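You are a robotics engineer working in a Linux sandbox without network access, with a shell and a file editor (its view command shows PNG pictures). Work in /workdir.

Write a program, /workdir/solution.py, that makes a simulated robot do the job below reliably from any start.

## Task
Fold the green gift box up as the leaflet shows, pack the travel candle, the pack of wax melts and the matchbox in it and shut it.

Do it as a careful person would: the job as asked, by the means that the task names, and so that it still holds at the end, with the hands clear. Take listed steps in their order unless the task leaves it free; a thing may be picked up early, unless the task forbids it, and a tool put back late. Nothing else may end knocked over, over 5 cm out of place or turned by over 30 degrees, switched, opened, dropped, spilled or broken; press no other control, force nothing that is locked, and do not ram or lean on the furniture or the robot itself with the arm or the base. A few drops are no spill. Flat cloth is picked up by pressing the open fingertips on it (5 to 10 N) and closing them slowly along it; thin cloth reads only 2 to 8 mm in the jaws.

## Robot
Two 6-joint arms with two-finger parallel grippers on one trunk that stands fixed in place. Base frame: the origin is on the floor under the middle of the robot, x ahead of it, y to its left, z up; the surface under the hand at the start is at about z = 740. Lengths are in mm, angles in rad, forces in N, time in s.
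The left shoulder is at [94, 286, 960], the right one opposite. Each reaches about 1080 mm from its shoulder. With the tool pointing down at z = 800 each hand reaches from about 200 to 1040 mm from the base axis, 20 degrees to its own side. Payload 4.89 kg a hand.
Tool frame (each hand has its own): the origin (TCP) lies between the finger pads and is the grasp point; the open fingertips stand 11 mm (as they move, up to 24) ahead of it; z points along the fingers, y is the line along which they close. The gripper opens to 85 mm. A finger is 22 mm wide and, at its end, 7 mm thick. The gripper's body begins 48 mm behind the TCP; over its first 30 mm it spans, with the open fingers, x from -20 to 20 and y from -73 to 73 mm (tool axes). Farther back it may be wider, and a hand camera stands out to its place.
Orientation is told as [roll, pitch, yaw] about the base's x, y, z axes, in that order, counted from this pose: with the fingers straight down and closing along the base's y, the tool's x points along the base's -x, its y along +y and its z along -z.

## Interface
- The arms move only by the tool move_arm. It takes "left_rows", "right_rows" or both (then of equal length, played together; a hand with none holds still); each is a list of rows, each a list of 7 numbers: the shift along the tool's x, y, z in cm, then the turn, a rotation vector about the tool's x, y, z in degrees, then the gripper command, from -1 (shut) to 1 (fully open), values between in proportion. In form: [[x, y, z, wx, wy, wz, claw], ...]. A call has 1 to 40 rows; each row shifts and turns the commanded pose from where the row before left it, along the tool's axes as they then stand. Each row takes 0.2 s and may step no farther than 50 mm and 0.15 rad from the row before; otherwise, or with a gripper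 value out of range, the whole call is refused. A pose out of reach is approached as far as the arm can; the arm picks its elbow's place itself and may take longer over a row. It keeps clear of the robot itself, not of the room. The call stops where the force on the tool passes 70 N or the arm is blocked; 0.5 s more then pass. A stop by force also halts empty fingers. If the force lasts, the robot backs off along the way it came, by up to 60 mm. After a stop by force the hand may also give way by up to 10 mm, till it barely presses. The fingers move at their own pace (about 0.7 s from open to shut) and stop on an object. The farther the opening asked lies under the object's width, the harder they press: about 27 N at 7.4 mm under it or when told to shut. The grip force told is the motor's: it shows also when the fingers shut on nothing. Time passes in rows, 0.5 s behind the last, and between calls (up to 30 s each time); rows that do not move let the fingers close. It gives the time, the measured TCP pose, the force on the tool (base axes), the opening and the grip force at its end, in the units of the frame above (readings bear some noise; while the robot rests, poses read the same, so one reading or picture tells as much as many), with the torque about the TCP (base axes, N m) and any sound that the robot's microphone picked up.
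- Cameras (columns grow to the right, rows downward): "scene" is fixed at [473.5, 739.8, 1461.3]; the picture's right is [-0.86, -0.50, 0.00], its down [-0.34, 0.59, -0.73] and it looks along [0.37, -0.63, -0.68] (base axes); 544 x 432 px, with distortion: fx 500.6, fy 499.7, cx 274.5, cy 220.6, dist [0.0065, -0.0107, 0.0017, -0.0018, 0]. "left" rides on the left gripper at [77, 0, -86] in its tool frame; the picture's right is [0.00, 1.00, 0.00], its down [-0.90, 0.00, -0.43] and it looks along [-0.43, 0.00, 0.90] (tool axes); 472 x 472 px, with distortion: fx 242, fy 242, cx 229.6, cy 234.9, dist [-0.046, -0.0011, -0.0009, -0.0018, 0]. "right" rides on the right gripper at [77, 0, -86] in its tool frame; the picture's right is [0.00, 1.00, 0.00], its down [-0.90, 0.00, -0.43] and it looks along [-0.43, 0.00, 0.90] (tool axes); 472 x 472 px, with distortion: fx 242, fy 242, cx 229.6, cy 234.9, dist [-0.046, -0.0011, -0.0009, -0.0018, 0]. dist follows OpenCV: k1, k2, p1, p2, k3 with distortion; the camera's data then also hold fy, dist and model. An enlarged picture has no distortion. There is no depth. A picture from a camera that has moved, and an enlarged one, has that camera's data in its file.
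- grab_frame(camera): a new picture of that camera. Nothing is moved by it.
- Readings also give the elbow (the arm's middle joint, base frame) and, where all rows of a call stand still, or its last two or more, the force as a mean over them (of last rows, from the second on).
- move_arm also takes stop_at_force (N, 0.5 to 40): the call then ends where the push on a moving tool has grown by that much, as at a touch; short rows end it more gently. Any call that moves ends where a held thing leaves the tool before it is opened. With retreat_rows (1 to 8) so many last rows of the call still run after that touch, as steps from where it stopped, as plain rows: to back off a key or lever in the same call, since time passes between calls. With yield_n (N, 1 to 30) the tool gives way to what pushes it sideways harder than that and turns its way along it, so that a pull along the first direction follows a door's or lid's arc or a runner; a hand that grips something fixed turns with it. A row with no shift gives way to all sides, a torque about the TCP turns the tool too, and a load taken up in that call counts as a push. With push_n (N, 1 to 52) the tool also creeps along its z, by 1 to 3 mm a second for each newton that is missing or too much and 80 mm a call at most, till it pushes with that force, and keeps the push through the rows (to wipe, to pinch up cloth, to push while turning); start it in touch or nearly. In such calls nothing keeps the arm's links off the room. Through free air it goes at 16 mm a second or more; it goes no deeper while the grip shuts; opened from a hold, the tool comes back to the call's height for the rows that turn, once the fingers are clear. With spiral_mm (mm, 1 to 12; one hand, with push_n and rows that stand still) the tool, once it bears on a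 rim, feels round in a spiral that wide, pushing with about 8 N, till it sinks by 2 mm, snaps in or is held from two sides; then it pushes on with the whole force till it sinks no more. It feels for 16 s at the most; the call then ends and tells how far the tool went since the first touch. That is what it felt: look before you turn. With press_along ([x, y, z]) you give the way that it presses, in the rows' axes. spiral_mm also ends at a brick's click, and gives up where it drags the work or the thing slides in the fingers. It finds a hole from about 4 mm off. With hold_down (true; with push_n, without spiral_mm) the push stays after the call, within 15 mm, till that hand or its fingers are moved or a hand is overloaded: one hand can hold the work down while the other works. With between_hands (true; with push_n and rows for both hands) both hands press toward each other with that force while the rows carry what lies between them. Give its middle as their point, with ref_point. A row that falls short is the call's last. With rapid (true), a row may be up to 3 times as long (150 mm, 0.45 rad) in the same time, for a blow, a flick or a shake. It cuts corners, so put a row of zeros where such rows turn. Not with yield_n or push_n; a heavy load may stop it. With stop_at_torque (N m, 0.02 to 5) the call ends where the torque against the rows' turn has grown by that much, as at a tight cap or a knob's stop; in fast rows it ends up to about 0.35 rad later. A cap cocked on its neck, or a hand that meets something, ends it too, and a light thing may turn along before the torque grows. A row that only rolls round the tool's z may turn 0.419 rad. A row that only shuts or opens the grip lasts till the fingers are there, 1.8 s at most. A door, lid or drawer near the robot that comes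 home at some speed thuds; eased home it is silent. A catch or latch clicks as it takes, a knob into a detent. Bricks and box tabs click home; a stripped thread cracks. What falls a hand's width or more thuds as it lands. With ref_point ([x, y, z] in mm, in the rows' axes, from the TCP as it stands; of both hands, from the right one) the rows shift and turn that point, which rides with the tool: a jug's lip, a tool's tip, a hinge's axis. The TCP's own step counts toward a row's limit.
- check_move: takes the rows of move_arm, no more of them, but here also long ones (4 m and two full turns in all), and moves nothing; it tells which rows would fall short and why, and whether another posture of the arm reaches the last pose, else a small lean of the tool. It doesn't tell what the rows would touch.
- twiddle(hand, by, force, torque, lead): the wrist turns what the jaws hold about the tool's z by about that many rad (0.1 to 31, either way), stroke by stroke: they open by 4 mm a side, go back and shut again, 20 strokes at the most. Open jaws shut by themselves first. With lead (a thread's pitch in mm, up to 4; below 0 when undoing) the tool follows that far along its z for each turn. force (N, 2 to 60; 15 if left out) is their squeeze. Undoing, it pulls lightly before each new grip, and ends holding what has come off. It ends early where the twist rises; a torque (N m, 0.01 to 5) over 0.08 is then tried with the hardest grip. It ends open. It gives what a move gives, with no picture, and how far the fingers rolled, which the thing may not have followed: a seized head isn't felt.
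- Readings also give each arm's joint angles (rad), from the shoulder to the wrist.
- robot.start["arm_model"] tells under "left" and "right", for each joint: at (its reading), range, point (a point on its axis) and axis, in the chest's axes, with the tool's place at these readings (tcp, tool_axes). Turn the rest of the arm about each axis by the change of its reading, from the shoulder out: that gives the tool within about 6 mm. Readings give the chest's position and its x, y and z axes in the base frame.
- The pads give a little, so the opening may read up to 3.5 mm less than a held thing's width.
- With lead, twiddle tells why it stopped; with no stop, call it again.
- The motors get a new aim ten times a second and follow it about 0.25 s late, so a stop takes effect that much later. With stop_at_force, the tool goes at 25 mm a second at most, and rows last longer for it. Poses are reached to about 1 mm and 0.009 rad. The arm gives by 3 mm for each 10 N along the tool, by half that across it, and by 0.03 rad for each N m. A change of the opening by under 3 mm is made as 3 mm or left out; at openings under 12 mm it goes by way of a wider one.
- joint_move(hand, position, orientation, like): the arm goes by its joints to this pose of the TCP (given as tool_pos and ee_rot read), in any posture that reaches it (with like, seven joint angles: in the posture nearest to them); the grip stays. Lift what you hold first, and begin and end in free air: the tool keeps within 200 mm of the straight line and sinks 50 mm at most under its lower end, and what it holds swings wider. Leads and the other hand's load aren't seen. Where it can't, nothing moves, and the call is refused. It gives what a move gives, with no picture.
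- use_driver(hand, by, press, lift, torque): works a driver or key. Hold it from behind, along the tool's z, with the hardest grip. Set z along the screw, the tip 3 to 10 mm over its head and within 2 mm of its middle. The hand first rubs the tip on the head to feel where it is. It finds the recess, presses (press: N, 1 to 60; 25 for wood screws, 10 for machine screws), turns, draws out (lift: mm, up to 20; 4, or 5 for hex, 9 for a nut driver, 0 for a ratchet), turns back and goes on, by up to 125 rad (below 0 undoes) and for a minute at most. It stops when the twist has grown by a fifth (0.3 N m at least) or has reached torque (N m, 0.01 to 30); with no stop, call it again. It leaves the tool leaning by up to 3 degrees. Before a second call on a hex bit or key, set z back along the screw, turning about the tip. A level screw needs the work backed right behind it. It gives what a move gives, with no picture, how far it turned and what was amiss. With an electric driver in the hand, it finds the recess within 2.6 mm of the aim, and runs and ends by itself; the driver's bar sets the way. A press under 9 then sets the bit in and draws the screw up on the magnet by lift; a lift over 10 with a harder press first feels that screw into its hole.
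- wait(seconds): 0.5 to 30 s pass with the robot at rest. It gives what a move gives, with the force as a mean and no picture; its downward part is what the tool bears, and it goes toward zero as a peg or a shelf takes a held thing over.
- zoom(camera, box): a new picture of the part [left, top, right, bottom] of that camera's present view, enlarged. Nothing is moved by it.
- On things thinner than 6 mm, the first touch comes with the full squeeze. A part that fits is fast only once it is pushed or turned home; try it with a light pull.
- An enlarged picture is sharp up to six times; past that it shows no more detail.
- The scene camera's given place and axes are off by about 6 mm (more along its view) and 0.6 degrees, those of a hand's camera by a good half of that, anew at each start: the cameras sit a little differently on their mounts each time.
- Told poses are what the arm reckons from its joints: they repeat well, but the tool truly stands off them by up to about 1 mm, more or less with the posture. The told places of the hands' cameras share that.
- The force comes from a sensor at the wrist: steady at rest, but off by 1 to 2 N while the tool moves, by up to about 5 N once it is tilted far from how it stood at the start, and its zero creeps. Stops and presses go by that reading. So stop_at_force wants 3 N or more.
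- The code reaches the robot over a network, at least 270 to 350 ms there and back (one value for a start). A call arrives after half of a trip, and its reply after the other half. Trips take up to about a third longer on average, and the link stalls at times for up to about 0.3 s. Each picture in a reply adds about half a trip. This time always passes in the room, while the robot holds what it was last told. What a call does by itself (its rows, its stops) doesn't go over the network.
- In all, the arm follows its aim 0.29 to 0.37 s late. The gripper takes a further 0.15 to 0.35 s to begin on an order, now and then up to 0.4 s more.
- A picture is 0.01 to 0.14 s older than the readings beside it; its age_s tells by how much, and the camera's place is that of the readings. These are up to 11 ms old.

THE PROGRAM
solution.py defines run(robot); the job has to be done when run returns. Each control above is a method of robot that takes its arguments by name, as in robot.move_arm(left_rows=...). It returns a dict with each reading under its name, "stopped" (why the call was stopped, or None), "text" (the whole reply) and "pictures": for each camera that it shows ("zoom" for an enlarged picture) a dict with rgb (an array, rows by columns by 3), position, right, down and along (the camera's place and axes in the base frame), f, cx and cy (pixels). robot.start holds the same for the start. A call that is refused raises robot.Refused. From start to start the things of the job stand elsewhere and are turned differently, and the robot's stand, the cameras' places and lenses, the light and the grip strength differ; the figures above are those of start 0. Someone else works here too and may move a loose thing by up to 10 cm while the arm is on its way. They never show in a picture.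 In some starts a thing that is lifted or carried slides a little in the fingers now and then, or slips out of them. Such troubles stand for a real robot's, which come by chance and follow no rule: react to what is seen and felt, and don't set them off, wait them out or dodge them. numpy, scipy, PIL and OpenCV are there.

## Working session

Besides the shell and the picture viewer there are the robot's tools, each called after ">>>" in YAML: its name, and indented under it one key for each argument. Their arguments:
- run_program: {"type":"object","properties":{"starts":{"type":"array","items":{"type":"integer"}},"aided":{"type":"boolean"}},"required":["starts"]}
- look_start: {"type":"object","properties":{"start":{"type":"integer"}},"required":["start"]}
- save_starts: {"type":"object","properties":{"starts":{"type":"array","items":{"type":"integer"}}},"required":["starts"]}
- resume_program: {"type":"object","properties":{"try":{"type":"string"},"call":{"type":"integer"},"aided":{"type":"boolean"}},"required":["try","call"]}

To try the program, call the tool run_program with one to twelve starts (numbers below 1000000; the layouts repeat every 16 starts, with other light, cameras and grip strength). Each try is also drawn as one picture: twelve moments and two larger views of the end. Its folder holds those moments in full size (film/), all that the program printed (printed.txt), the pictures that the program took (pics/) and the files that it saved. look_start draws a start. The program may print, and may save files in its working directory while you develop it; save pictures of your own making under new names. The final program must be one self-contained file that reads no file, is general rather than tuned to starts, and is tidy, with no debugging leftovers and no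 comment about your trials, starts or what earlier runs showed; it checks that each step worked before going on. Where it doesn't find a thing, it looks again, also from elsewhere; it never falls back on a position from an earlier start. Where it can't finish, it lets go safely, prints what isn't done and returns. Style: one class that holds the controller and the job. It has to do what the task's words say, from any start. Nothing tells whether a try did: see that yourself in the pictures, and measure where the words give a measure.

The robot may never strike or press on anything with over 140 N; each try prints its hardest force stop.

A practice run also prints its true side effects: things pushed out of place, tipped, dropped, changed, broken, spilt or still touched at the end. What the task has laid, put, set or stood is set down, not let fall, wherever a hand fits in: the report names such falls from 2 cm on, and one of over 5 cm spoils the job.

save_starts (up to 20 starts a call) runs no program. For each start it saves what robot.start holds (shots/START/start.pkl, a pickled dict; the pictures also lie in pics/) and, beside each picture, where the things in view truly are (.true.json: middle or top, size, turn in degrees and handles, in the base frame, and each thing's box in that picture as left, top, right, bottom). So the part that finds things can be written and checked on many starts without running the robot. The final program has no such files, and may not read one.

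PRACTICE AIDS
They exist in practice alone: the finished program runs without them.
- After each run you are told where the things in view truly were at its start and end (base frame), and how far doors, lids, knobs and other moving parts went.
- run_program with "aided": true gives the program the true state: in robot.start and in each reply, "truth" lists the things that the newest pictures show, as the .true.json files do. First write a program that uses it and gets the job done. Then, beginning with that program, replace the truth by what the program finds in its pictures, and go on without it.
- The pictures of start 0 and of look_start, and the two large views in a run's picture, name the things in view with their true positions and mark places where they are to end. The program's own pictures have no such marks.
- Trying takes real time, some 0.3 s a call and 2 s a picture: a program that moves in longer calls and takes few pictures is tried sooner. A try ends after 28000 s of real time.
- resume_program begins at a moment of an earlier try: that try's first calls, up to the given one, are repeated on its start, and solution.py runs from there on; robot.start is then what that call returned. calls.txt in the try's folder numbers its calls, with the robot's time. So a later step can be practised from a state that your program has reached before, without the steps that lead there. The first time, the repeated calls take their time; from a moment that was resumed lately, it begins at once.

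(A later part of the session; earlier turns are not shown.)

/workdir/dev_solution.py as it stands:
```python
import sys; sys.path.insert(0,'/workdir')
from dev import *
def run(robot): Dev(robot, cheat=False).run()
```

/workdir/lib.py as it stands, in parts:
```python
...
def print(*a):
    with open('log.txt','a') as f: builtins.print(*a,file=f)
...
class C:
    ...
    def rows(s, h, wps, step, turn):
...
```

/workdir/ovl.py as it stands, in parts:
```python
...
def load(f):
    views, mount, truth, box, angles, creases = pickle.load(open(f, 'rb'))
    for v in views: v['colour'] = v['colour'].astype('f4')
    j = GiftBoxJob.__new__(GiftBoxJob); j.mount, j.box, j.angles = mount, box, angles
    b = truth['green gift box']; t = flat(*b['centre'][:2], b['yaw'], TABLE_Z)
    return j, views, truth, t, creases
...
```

```bash
cd /workdir && ls runs/052_start222/pics | head -8; cat runs/052_start222/pics/$(ls runs/052_start222/pics | grep json | sed -n 8p) | head -40; for d in runs/052_start*; do echo $d $(ls $d/pics/*_zoom.png | wc -l); done; cat dev.py | head -90
```

```text
000_left.json
000_left.png
000_right.json
000_right.png
000_scene.json
000_scene.png
002_zoom.json
002_zoom.png
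{"position": [1054.2, 342.4, 1419.9], "right": [-0.9008, 0.4342, 0.0], "down": [0.2813, 0.5837, -0.7617], "along": [-0.3307, -0.6862, -0.6479], "f": 505.6, "cx": 274.5, "cy": 220.6, "fy": 504.7, "dist": [0.0065, -0.0107, 0.0017, -0.0018, 0], "model": "radial", "age_s": 0.043}runs/052_start211 60
runs/052_start212 55
runs/052_start213 55
runs/052_start215 54
runs/052_start216 56
runs/052_start217 59
runs/052_start218 59
runs/052_start219 54
runs/052_start220 64
runs/052_start221 61
runs/052_start222 61
runs/052_start223 53
import builtins, pickle, sys, os, glob, time, traceback
from job import *
np.set_printoptions(precision=1, suppress=True, linewidth=200)
def log(*a):
    with open('log.txt', 'a') as f: builtins.print(*a, file=f)
SHORT={'front wall':'F','back wall':'B','lid':'LID','tuck flap':'TUCK'}
MINE={'front':'F','back':'B','lid':'LID','tuck':'TUCK'}
for s in ('left','right'):
    for n,m,k in (('front ear','front ear','fe'),('back ear','back ear','be'),('outer wall','outer','o'),('wall top','rim','t'),('inner wall','inner','i'),('lid wing','wing','w')):
        SHORT[f'{s} {n}']=MINE[f'{s} {m}']=s[0].upper()+k
class Spy:
    """wraps the robot: logs calls, keeps the truth"""
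    def __init__(s, robot):
        s._r = robot; s.Refused = robot.Refused; s.start = dict(robot.start); s.truth = {}; s.n = 0; s.shown = {}; s.take(robot.start)
    def take(s, r):
        s.fresh = set()
        for t in r.get('truth') or []:
            n = t['name'].replace('green gift box ', ''); n = SHORT.get(n, n); s.truth[n] = t; s.fresh.add(n)
    def state(s, everything=False):
        out = []
        for n in sorted(s.fresh):
            t = s.truth[n]
            if 'now' in t:
                if abs(t['now']-s.shown.get(n, 0)) > 2.5 or (everything and abs(t['now']) > 1): out.append(f"{n}={t['now']:.0f}"); s.shown[n] = t['now']
            elif 'centre' in t:
                v = np.array([*t['centre'], t['yaw'], t.get('tilt', 0)])
                if np.abs(v-s.shown.get(n, 1e9)).max() > 2.5: out.append(f"{n.split()[-1] if n in THINGS or 'box' in n else n}@"+','.join(f'{x:.0f}' for x in v)); s.shown[n] = v
        return ' '.join(out)
    def __getattr__(s, name):
        f = getattr(s._r, name)
        def call(**kw):
            r = f(**kw); s.n += 1; s.take(r)
            fr = sys._getframe(1); names = []
            while fr and len(names) < 14: names.append(fr.f_code.co_name); fr = fr.f_back
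            who = [n for n in names if n not in ('send', 'follow', 'go', 'call', '<lambda>', '<dictcomp>', '<listcomp>', '<genexpr>', '<module>', 'run', 'g')][:2]
            msg = f"[{s.n}] {'<'.join(who)}"; note = ''
            for h in HANDS:
                if h+'_rows' in kw:
                    F = np.array(r[h+'_ft_force']); msg += f' {h[0].upper()}'
                    if np.linalg.norm(F) > 7: note += f' F={F}'
                    if (r[h+'_grasp_force'] > 3 and r[h+'_opening'] > .2 and 'set_jaw' in who) or 'set_down' in who: note += f" o={r[h+'_opening']}/{r[h+'_grasp_force']:.0f}N"
            if r.get('stopped'): note += ' STOP '+r['stopped'][8:62]
            extra = [l for l in r['text'].split('\n') if l and not l.startswith(('left_', 'right_', 'clock', 'chest', 'left joints', 'right joints', 'stopped', 'stops so'))]
            if extra and name in ('move_arm', 'wait'): note += ' !'+' / '.join(extra)[:140]
            st = s.state()
            if st or note: log(msg+note, st)
            return r
        return call
class Dev(GiftBoxJob):
    def __init__(s, robot, resume=None, until=None, cheat=False):
        spy = Spy(robot); s.first_step = 0; s.until = until
        if resume:
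            t, k = resume.split(':')
            d, spy.n, spy.truth = pickle.load(open(glob.glob(f'/workdir/runs/{t}*/mark_{k}.pkl')[0], 'rb')); s.__dict__.update(d); s.robot = spy; s.first_step = int(k); s.until = until
        else: super().__init__(spy)
        s.spy = spy; s.cheat = cheat
    def steps(s):
        def wrapped(k, what, f):
            def g():
                d = {a: v for a, v in s.__dict__.items() if a not in ('robot', 'spy')}
                pickle.dump((d, s.spy.n, s.spy.truth), open(f'mark_{k}.pkl', 'wb')); log(f'=== {k} {what}: call {s.spy.n} t={s.now["clock"]:.0f}')
                try: f()
                except BaseException as e: log('FAIL', repr(e), [f'{x.name}:{x.lineno}' for x in traceback.extract_tb(e.__traceback__)][-6:]); raise
            return what, g
        return [wrapped(k, *x) for k, x in enumerate(super().steps())][s.first_step:s.until]
    def resync(s, box=True):
        s.now = s.spy.start; s.aim = {h: s.pose(h) for h in HANDS}; s.jaw = {h: min(85., s.now[h+'_opening']) for h in HANDS}
        if box: s.box = s.true_box()
    def true_box(s):
        b = s.spy.truth.get('green gift box'); return None if b is None else flat(*b['centre'][:2], b['yaw'], TABLE_Z)
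    def plan(s):
        super().plan(); W = lambda p: '(%.0f,%.0f,%.0f)' % (*within(s.table, p)[:2, 3], heading_of(within(s.table, p)))
        log(f'table {heading_of(s.table):.1f} d={s.table[:2,3]@s.table[:2,1]:.0f} ends {s.ends} clutter {s.clutter.n} blank {W(s.box)} '+' '.join(map(W,s.places.values())), s.holder, s.closer, s.swing)
    def keep(s, tag, views, *more):
        pickle.dump(([{k: v.astype('f2') if k == 'colour' else v for k, v in w.items()} for w in views if w], dict(s.mount), s.spy.truth, *more), open(f'v_{s.spy.n}_{tag}.pkl', 'wb'))
    def search_box(s, views, creases):
        s.keep('box', views, s.box, dict(s.angles), creases); return super().search_box(views, creases)
    def find_clutter(s, views):
        s.keep('survey', views, s.table, s.ends, s.box, s.things); return super().find_clutter(views)
    def fit_box(s, views, box, angles, creases, cameras):
        b, a, q = super().fit_box(views, box, angles, creases, cameras); T = s.spy.truth; t = s.true_box()
        err = '' if t is None else 'err %.1f,%.1f,%.1f' % (*within(t, b)[:2, 3], heading_of(within(t, b)))
        log(f'   fit[{s.spy.n}] {len(views)}v q={q:.2f} {err}', *(f"{MINE[c]} {a[c]:.0f}/{T.get(MINE[c], {}).get('now', np.nan) if MINE[c] in s.spy.fresh else np.nan:.0f}" for c in creases))
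        if s.cheat and t is not None and not cameras:
            return t, {**a, **{c: T[MINE[c]]['now'] for c in creases if MINE[c] in T}}, 1
        return b, a, q
    def spot_things(s, names, views, near=None):
        s.keep('thing', views, list(names), near, s.table, s.ends); ok = super().spot_things(names, views, near); T = s.spy.truth
        log(f'   spot[{s.spy.n}]', ok, *(f"{n.split()[-1]} {(s.things[n][:2,3]-T[n]['centre'][:2]).round(1)}"+('' if n == CANDLE else f" {wrap(2*(heading_of(s.things[n])-T[n]['yaw']))/2:.0f}") for n in names if n in s.things and n in T))
        return ok
```

```bash
cd /workdir && cat > takes.py <<'E'
import sys,glob,os,json
from PIL import Image, ImageDraw
run=sys.argv[1]; S=125
dirs=sorted(glob.glob(f'runs/{run}_start*')); rows=[]
for d in dirs:
    z=sorted(glob.glob(d+'/pics/*_zoom.png'),key=lambda p:int(os.path.basename(p).split('_')[0])); row=[]
    prev=None
    for p in z:
        j=json.load(open(p[:-3]+'json')); n=int(os.path.basename(p).split('_')[0])
        nxt=os.path.exists(d+f'/pics/{n+1:03d}_zoom.png')
        if j['position'][2]<1130 and not nxt and j['position'][2]<1000 and j['along'][2]<-0.6: row.append((p,n))
    rows.append((d,row))
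im=Image.new('RGB',(S*max(len(r) for _,r in rows),S*len(rows)))
for i,(d,row) in enumerate(rows):
    for k,(p,n) in enumerate(row):
        q=Image.open(p).convert('RGB').resize((S,S)); ImageDraw.Draw(q).text((3,3),d.split('start')[1]+f' {n}',fill=(255,255,0)); im.paste(q,(S*k,S*i))
im.save('/tmp/a.png'); print(im.size)
E
python3 takes.py 052
```

```text
(1000, 1500)
```

View /tmp/a.png

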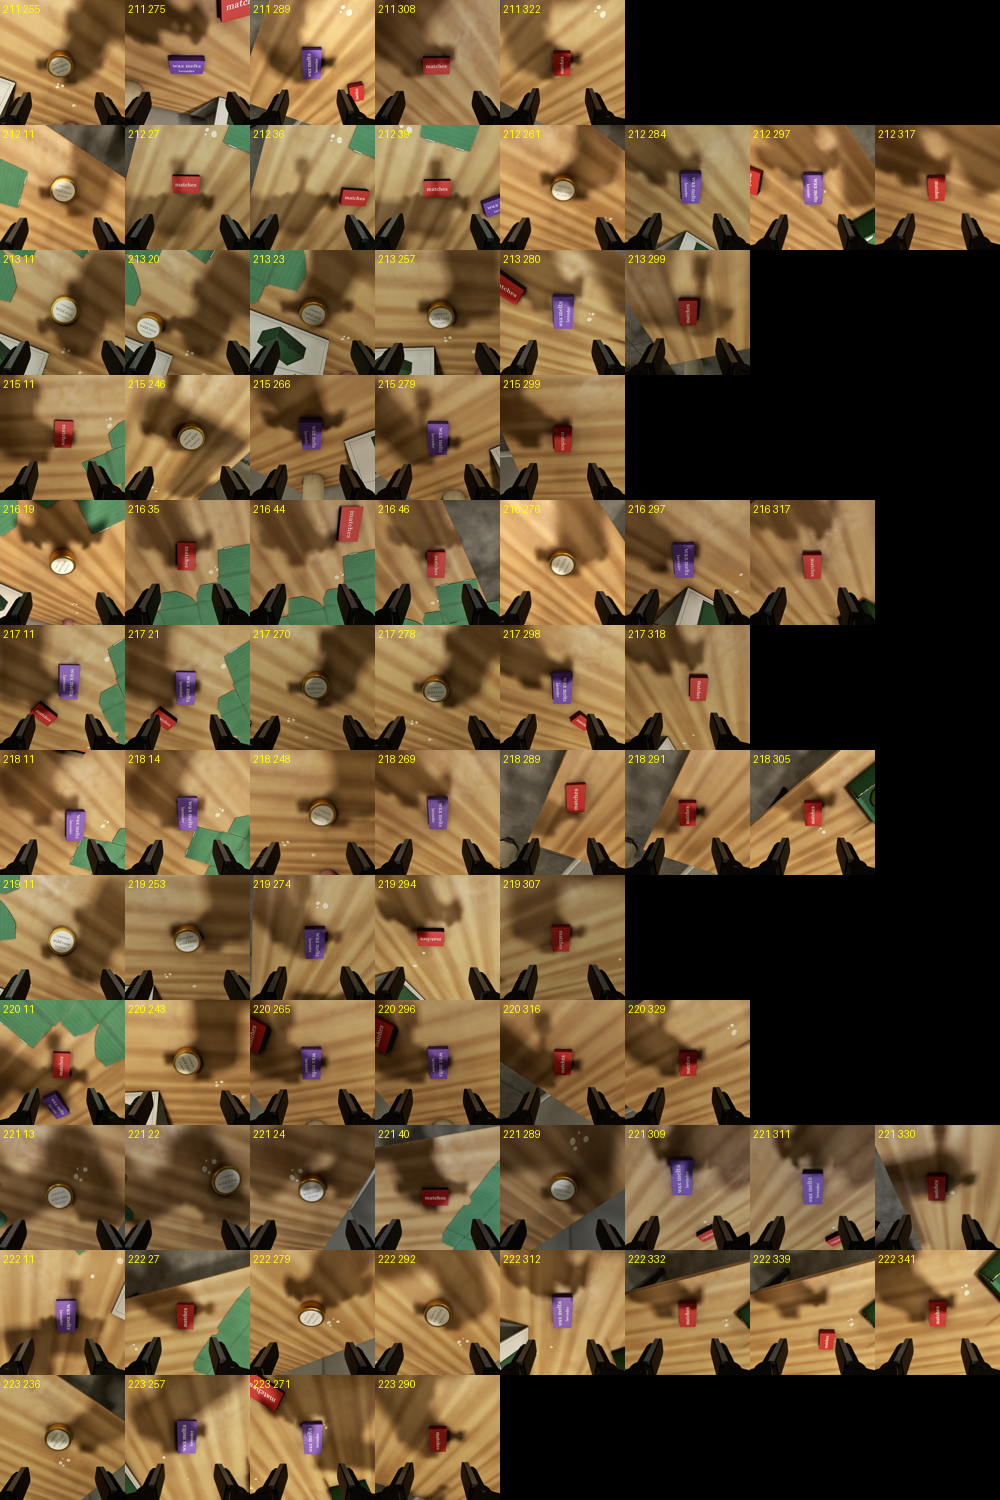

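```bash
cd /workdir && cp dev_solution.py solution.py && cat sm
```

```text
#!/bin/bash
# summary of the runs with this number
for d in /workdir/runs/$1_start*; do echo "--- $(basename $d): $(cat $d/printed.txt | tail -2 | cut -c1-150 | tr '\n' ' ')"; grep -h "FAIL\|off by\|in hand\|leant\|thud\|left the tool.*@\|q=0\.[0-6]\|False" $d/log.txt | cut -c1-${2:-150} | grep -v "press<press_rim" | head -${3:-8}; grep -h "===" $d/log.txt | awk '{for(i=1;i<=NF;i++) if($i=="call") printf "%s:%s ", $2, $(i+1)}'; echo; done
```

>>> run_program:
  starts: [220,300,301,302,303,304,305,306,307,308,309,310]
  aided: true

```text
start 220: the program ran to its end; ended at 913 s after 310 calls; force stops 0; side effects: none; picture: runs/053_start220/film.png
truly, at the start (base frame, mm): green gift box middle [721.0, 20.0, 741.0], turned -88.0 degrees; travel candle middle [937.0, 387.0, 753.0], turned 25.0 degrees; green gift box inside top [725.0, 21.0, 742.0], turned -88.0 degrees; pack of wax melts middle [914.0, -263.0, 749.0], turned -16.0 degrees; matchbox middle [844.0, -174.0, 748.0], turned 133.0 degrees; green gift box right front ear middle [643.0, -94.0, 741.0], turned to -0.0 degrees (shut 90.0, open 0.0); green gift box left front ear middle [635.0, 130.0, 741.0], turned to -0.0 degrees (shut 90.0, open 0.0); green gift box right inner wall middle [727.0, -165.0, 741.0], turned to 0.0 degrees (shut 90.0, open 0.0); green gift box right wall top middle [726.0, -133.0, 741.0], turned to 0.0 degrees (shut 90.0, open 0.0); green gift box right outer wall middle [725.0, -100.0, 741.0], turned to -0.0 degrees (shut 90.0, open 0.0); green gift box front wall middle [638.0, 18.0, 741.0], turned to 0.0 degrees (shut 90.0, open 0.0); green gift box left wall top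 middle [716.0, 174.0, 741.0], turned to 0.0 degrees (shut 90.0, open 0.0); green gift box left inner wall middle [715.0, 205.0, 741.0], turned to 0.0 degrees (shut 90.0, open 0.0); green gift box left outer wall middle [717.0, 141.0, 741.0], turned to -0.0 degrees (shut 90.0, open 0.0); green gift box right back ear middle [806.0, -89.0, 741.0], turned to 0.0 degrees (shut 90.0, open 0.0); green gift box left back ear middle [799.0, 135.0, 741.0], turned to 0.0 degrees (shut 90.0, open 0.0)
truly, at the end (base frame, mm): green gift box middle [686.0, 41.0, 741.0], turned -90.0 degrees; travel candle middle [700.0, -5.0, 755.0], turned 22.0 degrees; green gift box inside top [690.0, 41.0, 742.0], turned -90.0 degrees; pack of wax melts middle [689.0, 91.0, 751.0], turned 4.0 degrees; matchbox middle [689.0, 50.0, 750.0], turned -179.0 degrees; green gift box right wall top middle [687.0, -48.0, 801.0], turned to 87.5 degrees (shut 90.0, open 0.0); green gift box right outer wall middle [687.0, -50.0, 771.0], turned to 89.6 degrees (shut 90.0, open 0.0); green gift box right lid wing middle [686.0, -42.0, 777.0], turned to 90.7 degrees (shut 90.0, open 0.0); green gift box right inner wall middle [687.0, -46.0, 772.0], turned to 92.8 degrees (shut 90.0, open 0.0); green gift box right front ear middle [656.0, -48.0, 770.0], turned to 89.9 degrees (shut 90.0, open 0.0); green gift box lid middle [686.0, 41.0, 799.0], turned to 91.1 degrees (shut 90.0, open 0.0); green gift box back wall middle [739.0, 41.0, 771.0], turned to 91.1 degrees (shut 90.0, open 0.0); green gift box left wall top middle [686.0, 129.0, 801.0], turned to 88.9 degrees (shut 90.0, open 0.0); green gift box tuck flap middle [634.0, 40.0, 770.0], turned to 88.5 degrees (shut 90.0, open 0.0); green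 gift box front wall middle [632.0, 40.0, 771.0], turned to 89.3 degrees (shut 90.0, open 0.0); green gift box left front ear middle [655.0, 129.0, 770.0], turned to 89.5 degrees (shut 90.0, open 0.0)
truly, parts that move: green gift box right front ear turns from 90 (shut) to 0 (open) degrees: -0 at the start, -4.4 to 156.4 on the way, 89.9 at the end; green gift box left front ear turns from 90 (shut) to 0 (open) degrees: -0 at the start, -4.4 to 155.6 on the way, 89.5 at the end; green gift box right inner wall turns from 90 (shut) to 0 (open) degrees: 0 at the start, 0 to 95.7 on the way, 92.8 at the end; green gift box right wall top turns from 90 (shut) to 0 (open) degrees: 0 at the start, 0 to 102.4 on the way, 87.5 at the end; green gift box right outer wall turns from 90 (shut) to 0 (open) degrees: -0 at the start, -0.5 to 90.5 on the way, 89.6 at the end; green gift box front wall turns from 90 (shut) to 0 (open) degrees: 0 at the start, -15.5 to 141.6 on the way, 89.3 at the end; green gift box left wall top turns from 90 (shut) to 0 (open) degrees: 0 at the start, 0 to 103.2 on the way, 88.9 at the end; green gift box left inner wall turns from 90 (shut) to 0 (open) degrees: 0 at the start, 0 to 99.6 on the way, 91.2 at the end
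The box is folded, packed and shut.

start 300: the program ran to its end; ended at 891 s after 299 calls; force stops 0; side effects: none; picture: runs/053_start300/film.png
truly, at the start (base frame, mm): green gift box middle [721.0, 20.0, 741.0], turned -88.0 degrees; travel candle middle [937.0, 387.0, 753.0], turned 25.0 degrees; green gift box inside top [725.0, 21.0, 742.0], turned -88.0 degrees; pack of wax melts middle [914.0, -263.0, 749.0], turned -16.0 degrees; matchbox middle [844.0, -174.0, 748.0], turned 133.0 degrees; green gift box left inner wall middle [715.0, 205.0, 741.0], turned to 0.0 degrees (shut 90.0, open 0.0); green gift box left wall top middle [716.0, 174.0, 741.0], turned to 0.0 degrees (shut 90.0, open 0.0); green gift box left front ear middle [635.0, 130.0, 741.0], turned to -0.0 degrees (shut 90.0, open 0.0); green gift box left outer wall middle [717.0, 141.0, 741.0], turned to -0.0 degrees (shut 90.0, open 0.0); green gift box left back ear middle [799.0, 135.0, 741.0], turned to 0.0 degrees (shut 90.0, open 0.0); green gift box right inner wall middle [727.0, -165.0, 741.0], turned to 0.0 degrees (shut 90.0, open 0.0); green gift box right front ear middle [643.0, -94.0, 741.0], turned to -0.0 degrees (shut 90.0, open 0.0); green gift box front wall middle [638.0, 18.0, 741.0], turned to 0.0 degrees (shut 90.0, open 0.0); green gift box right wall top middle [726.0, -133.0, 741.0], turned to 0.0 degrees (shut 90.0, open 0.0); green gift box right outer wall middle [725.0, -100.0, 741.0], turned to -0.0 degrees (shut 90.0, open 0.0); green gift box left lid wing middle [884.0, 131.0, 741.0], turned to 0.0 degrees (shut 90.0, open 0.0)
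truly, at the end (base frame, mm): green gift box middle [698.0, 57.0, 741.0], turned -90.0 degrees; travel candle middle [713.0, 13.0, 755.0], turned 21.0 degrees; green gift box inside top [702.0, 57.0, 742.0], turned -90.0 degrees; pack of wax melts middle [705.0, 109.0, 751.0], turned -1.0 degrees; matchbox middle [686.0, 63.0, 750.0], turned 180.0 degrees; green gift box right wall top middle [698.0, -32.0, 801.0], turned to 89.1 degrees (shut 90.0, open 0.0); green gift box right front ear middle [667.0, -31.0, 770.0], turned to 89.8 degrees (shut 90.0, open 0.0); green gift box right outer wall middle [698.0, -34.0, 771.0], turned to 89.6 degrees (shut 90.0, open 0.0); green gift box right lid wing middle [697.0, -25.0, 777.0], turned to 92.0 degrees (shut 90.0, open 0.0); green gift box right inner wall middle [698.0, -29.0, 772.0], turned to 91.2 degrees (shut 90.0, open 0.0); green gift box right back ear middle [727.0, -32.0, 769.0], turned to 89.8 degrees (shut 90.0, open 0.0); green gift box lid middle [698.0, 57.0, 799.0], turned to 91.0 degrees (shut 90.0, open 0.0); green gift box front wall middle [644.0, 57.0, 771.0], turned to 89.3 degrees (shut 90.0, open 0.0); green gift box tuck flap middle [646.0, 57.0, 770.0], turned to 88.6 degrees (shut 90.0, open 0.0); green gift box left wall top middle [698.0, 146.0, 801.0], turned to 89.1 degrees (shut 90.0, open 0.0); green gift box back wall middle [751.0, 57.0, 771.0], turned to 91.1 degrees (shut 90.0, open 0.0)
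truly, parts that move: green gift box left inner wall turns from 90 (shut) to 0 (open) degrees: 0 at the start, 0 to 104.2 on the way, 91.1 at the end; green gift box left wall top turns from 90 (shut) to 0 (open) degrees: 0 at the start, 0 to 102.3 on the way, 89.1 at the end; green gift box left front ear turns from 90 (shut) to 0 (open) degrees: -0 at the start, -4.3 to 156.3 on the way, 89.5 at the end; green gift box left outer wall turns from 90 (shut) to 0 (open) degrees: -0 at the start, -0.3 to 90.6 on the way, 89.6 at the end; green gift box left back ear turns from 90 (shut) to 0 (open) degrees: 0 at the start, -0.5 to 163.2 on the way, 89.5 at the end; green gift box right inner wall turns from 90 (shut) to 0 (open) degrees: 0 at the start, 0 to 105.7 on the way, 91.2 at the end; green gift box right front ear turns from 90 (shut) to 0 (open) degrees: -0 at the start, -4.3 to 154.4 on the way, 89.8 at the end; green gift box front wall turns from 90 (shut) to 0 (open) degrees: 0 at the start, -16.3 to 141.5 on the way, 89.3 at the end
The box is folded, packed and shut.

start 301: the program ran to its end; ended at 945 s after 338 calls; force stops 0; side effects: none; picture: runs/053_start301/film.png
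truly, at the start (base frame, mm): green gift box middle [639.0, -489.0, 741.0], turned -83.0 degrees; travel candle middle [901.0, -233.0, 753.0], turned 76.0 degrees; green gift box inside top [643.0, -489.0, 742.0], turned -83.0 degrees; pack of wax melts middle [407.0, -792.0, 749.0], turned -95.0 degrees; matchbox middle [459.0, -533.0, 748.0], turned 36.0 degrees; green gift box front wall middle [556.0, -499.0, 741.0], turned to 0.0 degrees (shut 90.0, open 0.0); green gift box left front ear middle [544.0, -388.0, 741.0], turned to -0.0 degrees (shut 90.0, open 0.0); green gift box right front ear middle [570.0, -610.0, 741.0], turned to -0.0 degrees (shut 90.0, open 0.0); green gift box left inner wall middle [617.0, -306.0, 741.0], turned to 0.0 degrees (shut 90.0, open 0.0); green gift box left outer wall middle [625.0, -369.0, 741.0], turned to -0.0 degrees (shut 90.0, open 0.0); green gift box left wall top middle [621.0, -337.0, 741.0], turned to 0.0 degrees (shut 90.0, open 0.0); green gift box right outer wall middle [653.0, -610.0, 741.0], turned to -0.0 degrees (shut 90.0, open 0.0); green gift box right wall top middle [657.0, -642.0, 741.0], turned to 0.0 degrees (shut 90.0, open 0.0); green gift box back wall middle [722.0, -480.0, 741.0], turned to -0.0 degrees (shut 90.0, open 0.0)
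truly, at the end (base frame, mm): green gift box middle [593.0, -374.0, 741.0], turned -100.0 degrees; travel candle middle [601.0, -421.0, 755.0], turned 66.0 degrees; green gift box inside top [597.0, -375.0, 742.0], turned -100.0 degrees; green gift box left wall top middle [608.0, -287.0, 801.0], turned to 88.7 degrees (shut 90.0, open 0.0); green gift box left outer wall middle [609.0, -284.0, 771.0], turned to 89.6 degrees (shut 90.0, open 0.0); green gift box left lid wing middle [607.0, -294.0, 777.0], turned to 91.9 degrees (shut 90.0, open 0.0); green gift box left inner wall middle [608.0, -289.0, 772.0], turned to 91.6 degrees (shut 90.0, open 0.0); green gift box left front ear middle [578.0, -282.0, 770.0], turned to 89.6 degrees (shut 90.0, open 0.0); green gift box left back ear middle [637.0, -292.0, 769.0], turned to 89.6 degrees (shut 90.0, open 0.0); green gift box lid middle [593.0, -374.0, 799.0], turned to 91.1 degrees (shut 90.0, open 0.0); green gift box front wall middle [540.0, -365.0, 771.0], turned to 89.3 degrees (shut 90.0, open 0.0); green gift box tuck flap middle [542.0, -365.0, 770.0], turned to 88.5 degrees (shut 90.0, open 0.0); green gift box right wall top middle [577.0, -461.0, 801.0], turned to 88.9 degrees (shut 90.0, open 0.0); green gift box back wall middle [645.0, -383.0, 771.0], turned to 91.1 degrees (shut 90.0, open 0.0); green gift box right outer wall middle [577.0, -464.0, 771.0], turned to 89.6 degrees (shut 90.0, open 0.0); green gift box right front ear middle [547.0, -456.0, 770.0], turned to 89.5 degrees (shut 90.0, open 0.0)
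truly, parts that move: green gift box front wall turns from 90 (shut) to 0 (open) degrees: 0 at the start, -16 to 141.8 on the way, 89.3 at the end; green gift box left front ear turns from 90 (shut) to 0 (open) degrees: -0 at the start, -4.6 to 155.7 on the way, 89.6 at the end; green gift box right front ear turns from 90 (shut) to 0 (open) degrees: -0 at the start, -4.6 to 155.3 on the way, 89.5 at the end; green gift box left inner wall turns from 90 (shut) to 0 (open) degrees: 0 at the start, 0 to 104.5 on the way, 91.6 at the end; green gift box left outer wall turns from 90 (shut) to 0 (open) degrees: -0 at the start, -0 to 90.7 on the way, 89.6 at the end; green gift box left wall top turns from 90 (shut) to 0 (open) degrees: 0 at the start, 0 to 98.9 on the way, 88.7 at the end; green gift box right outer wall turns from 90 (shut) to 0 (open) degrees: -0 at the start, -0.4 to 90.6 on the way, 89.6 at the end; green gift box right wall top turns from 90 (shut) to 0 (open) degrees: 0 at the start, 0 to 102.4 on the way, 88.9 at the end
The box is folded, packed and shut.

start 302: the program ran to its end; ended at 981 s after 347 calls; force stops 0; side effects: none; picture: runs/053_start302/film.png
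truly, at the start (base frame, mm): green gift box middle [760.0, -353.0, 741.0], turned -86.0 degrees; travel candle middle [986.0, -86.0, 753.0], turned -27.0 degrees; green gift box inside top [764.0, -353.0, 742.0], turned -86.0 degrees; pack of wax melts middle [638.0, -646.0, 749.0], turned -127.0 degrees; matchbox middle [565.0, -361.0, 748.0], turned 120.0 degrees; green gift box left inner wall middle [747.0, -168.0, 741.0], turned to 0.0 degrees (shut 90.0, open 0.0); green gift box left front ear middle [670.0, -247.0, 741.0], turned to -0.0 degrees (shut 90.0, open 0.0); green gift box left wall top middle [749.0, -200.0, 741.0], turned to 0.0 degrees (shut 90.0, open 0.0); green gift box left outer wall middle [751.0, -232.0, 741.0], turned to -0.0 degrees (shut 90.0, open 0.0); green gift box right front ear middle [686.0, -470.0, 741.0], turned to -0.0 degrees (shut 90.0, open 0.0); green gift box front wall middle [677.0, -359.0, 741.0], turned to 0.0 degrees (shut 90.0, open 0.0); green gift box left back ear middle [833.0, -236.0, 741.0], turned to 0.0 degrees (shut 90.0, open 0.0); green gift box right wall top middle [770.0, -506.0, 741.0], turned to 0.0 degrees (shut 90.0, open 0.0); green gift box right outer wall middle [768.0, -474.0, 741.0], turned to -0.0 degrees (shut 90.0, open 0.0); green gift box right inner wall middle [773.0, -538.0, 741.0], turned to 0.0 degrees (shut 90.0, open 0.0)
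truly, at the end (base frame, mm): green gift box middle [559.0, -401.0, 741.0], turned -100.0 degrees; travel candle middle [565.0, -447.0, 755.0], turned -76.0 degrees; green gift box inside top [562.0, -402.0, 742.0], turned -100.0 degrees; matchbox middle [547.0, -391.0, 750.0], turned 170.0 degrees; green gift box right wall top middle [543.0, -488.0, 801.0], turned to 87.7 degrees (shut 90.0, open 0.0); green gift box right lid wing middle [544.0, -482.0, 777.0], turned to 90.6 degrees (shut 90.0, open 0.0); green gift box right outer wall middle [543.0, -491.0, 771.0], turned to 89.6 degrees (shut 90.0, open 0.0); green gift box right inner wall middle [544.0, -486.0, 772.0], turned to 92.4 degrees (shut 90.0, open 0.0); green gift box right front ear middle [513.0, -483.0, 770.0], turned to 89.5 degrees (shut 90.0, open 0.0); green gift box right back ear middle [572.0, -493.0, 769.0], turned to 89.5 degrees (shut 90.0, open 0.0); green gift box lid middle [558.0, -401.0, 799.0], turned to 91.0 degrees (shut 90.0, open 0.0); green gift box left wall top middle [574.0, -314.0, 801.0], turned to 88.6 degrees (shut 90.0, open 0.0); green gift box front wall middle [505.0, -392.0, 771.0], turned to 89.2 degrees (shut 90.0, open 0.0); green gift box tuck flap middle [507.0, -392.0, 770.0], turned to 88.6 degrees (shut 90.0, open 0.0); green gift box back wall middle [611.0, -410.0, 771.0], turned to 91.2 degrees (shut 90.0, open 0.0); green gift box left outer wall middle [574.0, -311.0, 771.0], turned to 89.6 degrees (shut 90.0, open 0.0)
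truly, parts that move: green gift box left inner wall turns from 90 (shut) to 0 (open) degrees: 0 at the start, 0 to 103.9 on the way, 91.7 at the end; green gift box left front ear turns from 90 (shut) to 0 (open) degrees: -0 at the start, -4.4 to 156 on the way, 89.7 at the end; green gift box left wall top turns from 90 (shut) to 0 (open) degrees: 0 at the start, 0 to 102.8 on the way, 88.6 at the end; green gift box left outer wall turns from 90 (shut) to 0 (open) degrees: -0 at the start, -0 to 90.5 on the way, 89.6 at the end; green gift box right front ear turns from 90 (shut) to 0 (open) degrees: -0 at the start, -4.4 to 155.6 on the way, 89.5 at the end; green gift box front wall turns from 90 (shut) to 0 (open) degrees: 0 at the start, -15.9 to 141.6 on the way, 89.2 at the end; green gift box left back ear turns from 90 (shut) to 0 (open) degrees: 0 at the start, 0 to 160.9 on the way, 89.7 at the end; green gift box right wall top turns from 90 (shut) to 0 (open) degrees: 0 at the start, 0 to 102.4 on the way, 87.7 at the end
The box is folded, packed and shut.

start 303: the program ran to its end; ended at 917 s after 318 calls; force stops 0; side effects: none; picture: runs/053_start303/film.png
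truly, at the start (base frame, mm): green gift box middle [755.0, 193.0, 741.0], turned -33.0 degrees; travel candle middle [685.0, 551.0, 753.0], turned 175.0 degrees; green gift box inside top [758.0, 196.0, 742.0], turned -33.0 degrees; pack of wax melts middle [877.0, -54.0, 749.0], turned -110.0 degrees; matchbox middle [779.0, -209.0, 748.0], turned -56.0 degrees; green gift box left inner wall middle [600.0, 293.0, 741.0], turned to -0.0 degrees (shut 90.0, open 0.0); green gift box left wall top middle [626.0, 276.0, 741.0], turned to -0.0 degrees (shut 90.0, open 0.0); green gift box left outer wall middle [654.0, 258.0, 741.0], turned to -0.0 degrees (shut 90.0, open 0.0); green gift box left back ear middle [706.0, 322.0, 741.0], turned to 0.0 degrees (shut 90.0, open 0.0); green gift box left front ear middle [617.0, 184.0, 741.0], turned to -0.0 degrees (shut 90.0, open 0.0); green gift box left lid wing middle [757.0, 390.0, 741.0], turned to 0.0 degrees (shut 90.0, open 0.0); green gift box back wall middle [801.0, 263.0, 741.0], turned to -0.0 degrees (shut 90.0, open 0.0); green gift box front wall middle [711.0, 123.0, 741.0], turned to 0.0 degrees (shut 90.0, open 0.0); green gift box lid middle [845.0, 332.0, 741.0], turned to -0.0 degrees (shut 90.0, open 0.0); green gift box right front ear middle [805.0, 64.0, 741.0], turned to -0.0 degrees (shut 90.0, open 0.0)
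truly, at the end (base frame, mm): green gift box middle [695.0, 179.0, 741.0], turned -90.0 degrees; travel candle middle [710.0, 135.0, 755.0], turned 138.0 degrees; green gift box right wall top middle [696.0, 90.0, 801.0], turned to 89.1 degrees (shut 90.0, open 0.0); green gift box right front ear middle [665.0, 91.0, 770.0], turned to 89.8 degrees (shut 90.0, open 0.0); green gift box right outer wall middle [696.0, 88.0, 771.0], turned to 89.6 degrees (shut 90.0, open 0.0); green gift box right lid wing middle [695.0, 97.0, 777.0], turned to 91.2 degrees (shut 90.0, open 0.0); green gift box right inner wall middle [696.0, 93.0, 772.0], turned to 91.2 degrees (shut 90.0, open 0.0); green gift box right back ear middle [725.0, 91.0, 769.0], turned to 90.0 degrees (shut 90.0, open 0.0); green gift box lid middle [695.0, 179.0, 799.0], turned to 91.1 degrees (shut 90.0, open 0.0); green gift box front wall middle [641.0, 179.0, 771.0], turned to 89.4 degrees (shut 90.0, open 0.0); green gift box tuck flap middle [643.0, 179.0, 770.0], turned to 88.5 degrees (shut 90.0, open 0.0); green gift box back wall middle [748.0, 179.0, 771.0], turned to 91.0 degrees (shut 90.0, open 0.0); green gift box left wall top middle [695.0, 268.0, 801.0], turned to 89.3 degrees (shut 90.0, open 0.0); green gift box left back ear middle [724.0, 268.0, 769.0], turned to 89.5 degrees (shut 90.0, open 0.0); green gift box left outer wall middle [695.0, 270.0, 771.0], turned to 89.6 degrees (shut 90.0, open 0.0); green gift box left inner wall middle [695.0, 265.0, 772.0], turned to 90.8 degrees (shut 90.0, open 0.0)
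truly, parts that move: green gift box left inner wall turns from 90 (shut) to 0 (open) degrees: -0 at the start, -0 to 97.5 on the way, 90.8 at the end; green gift box left wall top turns from 90 (shut) to 0 (open) degrees: -0 at the start, -0 to 101.1 on the way, 89.3 at the end; green gift box left outer wall turns from 90 (shut) to 0 (open) degrees: -0 at the start, -0.9 to 90.5 on the way, 89.6 at the end; green gift box left back ear turns from 90 (shut) to 0 (open) degrees: 0 at the start, 0 to 161.7 on the way, 89.5 at the end; green gift box left front ear turns from 90 (shut) to 0 (open) degrees: -0 at the start, -3.7 to 155.4 on the way, 89.5 at the end; green gift box left lid wing turns from 90 (shut) to 0 (open) degrees: 0 at the start, 0 to 156.3 on the way, 91.2 at the end; green gift box back wall turns from 90 (shut) to 0 (open) degrees: -0 at the start, -1.5 to 138.4 on the way, 91 at the end; green gift box front wall turns from 90 (shut) to 0 (open) degrees: 0 at the start, -16.3 to 141 on the way, 89.4 at the end
The box is folded, packed and shut.

start 304: the program ran to its end; ended at 933 s after 326 calls; force stops 0; side effects: none; picture: runs/053_start304/film.png
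truly, at the start (base frame, mm): green gift box middle [723.0, 197.0, 741.0], turned -80.0 degrees; travel candle middle [932.0, 410.0, 753.0], turned -36.0 degrees; green gift box inside top [727.0, 198.0, 742.0], turned -80.0 degrees; pack of wax melts middle [807.0, -87.0, 749.0], turned -152.0 degrees; matchbox middle [899.0, -40.0, 748.0], turned -161.0 degrees; green gift box left inner wall middle [692.0, 379.0, 741.0], turned to 0.0 degrees (shut 90.0, open 0.0); green gift box left wall top middle [697.0, 348.0, 741.0], turned to 0.0 degrees (shut 90.0, open 0.0); green gift box left outer wall middle [703.0, 316.0, 741.0], turned to -0.0 degrees (shut 90.0, open 0.0); green gift box left front ear middle [624.0, 293.0, 741.0], turned to -0.0 degrees (shut 90.0, open 0.0); green gift box left back ear middle [785.0, 321.0, 741.0], turned to 0.0 degrees (shut 90.0, open 0.0); green gift box left lid wing middle [870.0, 329.0, 741.0], turned to 0.0 degrees (shut 90.0, open 0.0); green gift box front wall middle [641.0, 183.0, 741.0], turned to 0.0 degrees (shut 90.0, open 0.0); green gift box back wall middle [805.0, 211.0, 741.0], turned to -0.0 degrees (shut 90.0, open 0.0); green gift box right inner wall middle [754.0, 14.0, 741.0], turned to 0.0 degrees (shut 90.0, open 0.0); green gift box right front ear middle [661.0, 73.0, 741.0], turned to -0.0 degrees (shut 90.0, open 0.0); green gift box right wall top middle [749.0, 46.0, 741.0], turned to 0.0 degrees (shut 90.0, open 0.0)
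truly, at the end (base frame, mm): green gift box middle [700.0, 185.0, 741.0], turned -91.0 degrees; travel candle middle [712.0, 142.0, 755.0], turned -70.0 degrees; green gift box inside top [704.0, 185.0, 742.0], turned -91.0 degrees; matchbox middle [686.0, 193.0, 750.0], turned 179.0 degrees; green gift box right wall top middle [699.0, 96.0, 801.0], turned to 89.4 degrees (shut 90.0, open 0.0); green gift box right front ear middle [669.0, 97.0, 770.0], turned to 89.9 degrees (shut 90.0, open 0.0); green gift box right outer wall middle [699.0, 94.0, 771.0], turned to 89.6 degrees (shut 90.0, open 0.0); green gift box right lid wing middle [699.0, 103.0, 777.0], turned to 91.7 degrees (shut 90.0, open 0.0); green gift box right inner wall middle [699.0, 99.0, 772.0], turned to 90.9 degrees (shut 90.0, open 0.0); green gift box right back ear middle [728.0, 96.0, 769.0], turned to 90.0 degrees (shut 90.0, open 0.0); green gift box lid middle [700.0, 185.0, 799.0], turned to 91.1 degrees (shut 90.0, open 0.0); green gift box front wall middle [646.0, 186.0, 771.0], turned to 89.4 degrees (shut 90.0, open 0.0); green gift box tuck flap middle [648.0, 186.0, 770.0], turned to 88.5 degrees (shut 90.0, open 0.0); green gift box back wall middle [753.0, 185.0, 771.0], turned to 91.0 degrees (shut 90.0, open 0.0); green gift box left wall top middle [701.0, 274.0, 801.0], turned to 88.8 degrees (shut 90.0, open 0.0); green gift box left lid wing middle [701.0, 267.0, 777.0], turned to 91.6 degrees (shut 90.0, open 0.0)
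truly, parts that move: green gift box left inner wall turns from 90 (shut) to 0 (open) degrees: 0 at the start, 0 to 106.8 on the way, 91.4 at the end; green gift box left wall top turns from 90 (shut) to 0 (open) degrees: 0 at the start, 0 to 102.6 on the way, 88.8 at the end; green gift box left outer wall turns from 90 (shut) to 0 (open) degrees: -0 at the start, -0.4 to 90.4 on the way, 89.6 at the end; green gift box left front ear turns from 90 (shut) to 0 (open) degrees: -0 at the start, -4.6 to 155.4 on the way, 89.5 at the end; green gift box left back ear turns from 90 (shut) to 0 (open) degrees: 0 at the start, -0.1 to 161.4 on the way, 89.5 at the end; green gift box left lid wing turns from 90 (shut) to 0 (open) degrees: 0 at the start, -0.6 to 153.5 on the way, 91.6 at the end; green gift box front wall turns from 90 (shut) to 0 (open) degrees: 0 at the start, -15.9 to 141.8 on the way, 89.4 at the end; green gift box back wall turns from 90 (shut) to 0 (open) degrees: -0 at the start, -1.2 to 138.3 on the way, 91 at the end
The box is folded, packed and shut.

start 305: the program ran to its end; ended at 947 s after 333 calls; force stops 0; side effects: none; picture: runs/053_start305/film.png
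truly, at the start (base frame, mm): green gift box middle [770.0, 216.0, 741.0], turned -126.0 degrees; travel candle middle [971.0, 507.0, 753.0], turned -139.0 degrees; green gift box inside top [773.0, 214.0, 742.0], turned -126.0 degrees; pack of wax melts middle [872.0, 20.0, 751.0], turned 9.0 degrees; matchbox middle [940.0, -135.0, 748.0], turned -56.0 degrees; green gift box right front ear middle [638.0, 174.0, 741.0], turned to 0.0 degrees (shut 90.0, open 0.0); green gift box front wall middle [703.0, 265.0, 741.0], turned to 0.0 degrees (shut 90.0, open 0.0); green gift box right inner wall middle [661.0, 67.0, 741.0], turned to -0.0 degrees (shut 90.0, open 0.0); green gift box right wall top middle [680.0, 92.0, 741.0], turned to -0.0 degrees (shut 90.0, open 0.0); green gift box right outer wall middle [699.0, 119.0, 741.0], turned to 0.0 degrees (shut 90.0, open 0.0); green gift box left front ear middle [770.0, 355.0, 741.0], turned to -0.0 degrees (shut 90.0, open 0.0); green gift box right back ear middle [770.0, 78.0, 741.0], turned to 0.0 degrees (shut 90.0, open 0.0); green gift box right lid wing middle [843.0, 33.0, 741.0], turned to -0.0 degrees (shut 90.0, open 0.0); green gift box left outer wall middle [841.0, 314.0, 741.0], turned to -0.0 degrees (shut 90.0, open 0.0); green gift box back wall middle [838.0, 167.0, 741.0], turned to -0.0 degrees (shut 90.0, open 0.0); green gift box left wall top middle [860.0, 340.0, 741.0], turned to -0.0 degrees (shut 90.0, open 0.0)
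truly, at the end (base frame, mm): green gift box middle [699.0, 219.0, 741.0], turned -90.0 degrees; travel candle middle [715.0, 175.0, 755.0], turned -139.0 degrees; green gift box inside top [703.0, 219.0, 742.0], turned -90.0 degrees; matchbox middle [687.0, 226.0, 750.0], turned 1.0 degrees; green gift box right wall top middle [700.0, 130.0, 801.0], turned to 88.8 degrees (shut 90.0, open 0.0); green gift box right front ear middle [670.0, 130.0, 770.0], turned to 89.7 degrees (shut 90.0, open 0.0); green gift box right outer wall middle [700.0, 128.0, 771.0], turned to 89.6 degrees (shut 90.0, open 0.0); green gift box right lid wing middle [700.0, 136.0, 777.0], turned to 90.1 degrees (shut 90.0, open 0.0); green gift box right inner wall middle [700.0, 132.0, 772.0], turned to 91.5 degrees (shut 90.0, open 0.0); green gift box right back ear middle [729.0, 130.0, 769.0], turned to 89.8 degrees (shut 90.0, open 0.0); green gift box lid middle [699.0, 219.0, 799.0], turned to 91.0 degrees (shut 90.0, open 0.0); green gift box front wall middle [646.0, 218.0, 771.0], turned to 89.4 degrees (shut 90.0, open 0.0); green gift box tuck flap middle [648.0, 218.0, 770.0], turned to 88.6 degrees (shut 90.0, open 0.0); green gift box back wall middle [752.0, 219.0, 771.0], turned to 91.1 degrees (shut 90.0, open 0.0); green gift box left wall top middle [699.0, 307.0, 801.0], turned to 89.1 degrees (shut 90.0, open 0.0); green gift box left back ear middle [728.0, 307.0, 769.0], turned to 89.5 degrees (shut 90.0, open 0.0)
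truly, parts that move: green gift box right front ear turns from 90 (shut) to 0 (open) degrees: 0 at the start, -3.8 to 156.3 on the way, 89.7 at the end; green gift box front wall turns from 90 (shut) to 0 (open) degrees: 0 at the start, -15.5 to 141 on the way, 89.4 at the end; green gift box right inner wall turns from 90 (shut) to 0 (open) degrees: -0 at the start, -0 to 95.1 on the way, 91.5 at the end; green gift box right wall top turns from 90 (shut) to 0 (open) degrees: -0 at the start, -0 to 102.3 on the way, 88.8 at the end; green gift box right outer wall turns from 90 (shut) to 0 (open) degrees: 0 at the start, -0.4 to 90.5 on the way, 89.6 at the end; green gift box left front ear turns from 90 (shut) to 0 (open) degrees: -0 at the start, -3.8 to 156.5 on the way, 89.5 at the end; green gift box right back ear turns from 90 (shut) to 0 (open) degrees: 0 at the start, -0.1 to 162.3 on the way, 89.8 at the end; green gift box right lid wing turns from 90 (shut) to 0 (open) degrees: -0 at the start, -0.6 to 153.8 on the way, 90.1 at the end
The box is folded, packed and shut.

start 306: the program ran to its end; ended at 913 s after 314 calls; force stops 0; side effects: none; picture: runs/053_start306/film.png
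truly, at the start (base frame, mm): green gift box middle [767.0, 232.0, 741.0], turned -102.0 degrees; travel candle middle [928.0, 431.0, 753.0], turned 119.0 degrees; green gift box inside top [771.0, 231.0, 742.0], turned -102.0 degrees; pack of wax melts middle [805.0, -198.0, 749.0], turned -20.0 degrees; matchbox middle [907.0, -194.0, 748.0], turned 156.0 degrees; green gift box left front ear middle [711.0, 358.0, 741.0], turned to -0.0 degrees (shut 90.0, open 0.0); green gift box left inner wall middle [806.0, 413.0, 741.0], turned to 0.0 degrees (shut 90.0, open 0.0); green gift box left wall top middle [799.0, 382.0, 741.0], turned to 0.0 degrees (shut 90.0, open 0.0); green gift box left outer wall middle [792.0, 350.0, 741.0], turned to -0.0 degrees (shut 90.0, open 0.0); green gift box front wall middle [686.0, 249.0, 741.0], turned to 0.0 degrees (shut 90.0, open 0.0); green gift box left back ear middle [871.0, 324.0, 741.0], turned to 0.0 degrees (shut 90.0, open 0.0); green gift box right front ear middle [664.0, 139.0, 741.0], turned to -0.0 degrees (shut 90.0, open 0.0); green gift box back wall middle [849.0, 215.0, 741.0], turned to -0.0 degrees (shut 90.0, open 0.0); green gift box left lid wing middle [953.0, 300.0, 741.0], turned to 0.0 degrees (shut 90.0, open 0.0); green gift box right outer wall middle [742.0, 113.0, 741.0], turned to -0.0 degrees (shut 90.0, open 0.0)
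truly, at the end (base frame, mm): green gift box middle [738.0, 145.0, 741.0], turned -90.0 degrees; travel candle middle [751.0, 100.0, 755.0], turned 78.0 degrees; green gift box inside top [742.0, 145.0, 742.0], turned -90.0 degrees; green gift box right wall top middle [738.0, 56.0, 801.0], turned to 89.2 degrees (shut 90.0, open 0.0); green gift box right front ear middle [707.0, 57.0, 770.0], turned to 89.7 degrees (shut 90.0, open 0.0); green gift box right outer wall middle [738.0, 54.0, 771.0], turned to 89.6 degrees (shut 90.0, open 0.0); green gift box right lid wing middle [737.0, 63.0, 777.0], turned to 90.7 degrees (shut 90.0, open 0.0); green gift box right inner wall middle [738.0, 59.0, 772.0], turned to 91.1 degrees (shut 90.0, open 0.0); green gift box right back ear middle [767.0, 56.0, 769.0], turned to 89.9 degrees (shut 90.0, open 0.0); green gift box lid middle [738.0, 145.0, 799.0], turned to 91.0 degrees (shut 90.0, open 0.0); green gift box front wall middle [684.0, 145.0, 771.0], turned to 89.4 degrees (shut 90.0, open 0.0); green gift box tuck flap middle [686.0, 145.0, 770.0], turned to 88.6 degrees (shut 90.0, open 0.0); green gift box left wall top middle [738.0, 234.0, 801.0], turned to 89.0 degrees (shut 90.0, open 0.0); green gift box back wall middle [791.0, 145.0, 771.0], turned to 91.0 degrees (shut 90.0, open 0.0); green gift box left front ear middle [708.0, 234.0, 770.0], turned to 89.5 degrees (shut 90.0, open 0.0); green gift box left outer wall middle [738.0, 236.0, 771.0], turned to 89.6 degrees (shut 90.0, open 0.0)
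truly, parts that move: green gift box left front ear turns from 90 (shut) to 0 (open) degrees: -0 at the start, -4 to 155 on the way, 89.5 at the end; green gift box left inner wall turns from 90 (shut) to 0 (open) degrees: 0 at the start, 0 to 95.6 on the way, 91.1 at the end; green gift box left wall top turns from 90 (shut) to 0 (open) degrees: 0 at the start, 0 to 102.4 on the way, 89 at the end; green gift box left outer wall turns from 90 (shut) to 0 (open) degrees: -0 at the start, -0.8 to 90.4 on the way, 89.6 at the end; green gift box front wall turns from 90 (shut) to 0 (open) degrees: 0 at the start, -16.1 to 141.2 on the way, 89.4 at the end; green gift box left back ear turns from 90 (shut) to 0 (open) degrees: 0 at the start, -0.1 to 162.6 on the way, 89.5 at the end; green gift box right front ear turns from 90 (shut) to 0 (open) degrees: -0 at the start, -4 to 156.8 on the way, 89.7 at the end; green gift box back wall turns from 90 (shut) to 0 (open) degrees: -0 at the start, -2.4 to 138.1 on the way, 91 at the end
The box is folded, packed and shut.

start 307: the program ran to its end; ended at 1019 s after 354 calls; force stops 0; side effects: none; picture: runs/053_start307/film.png
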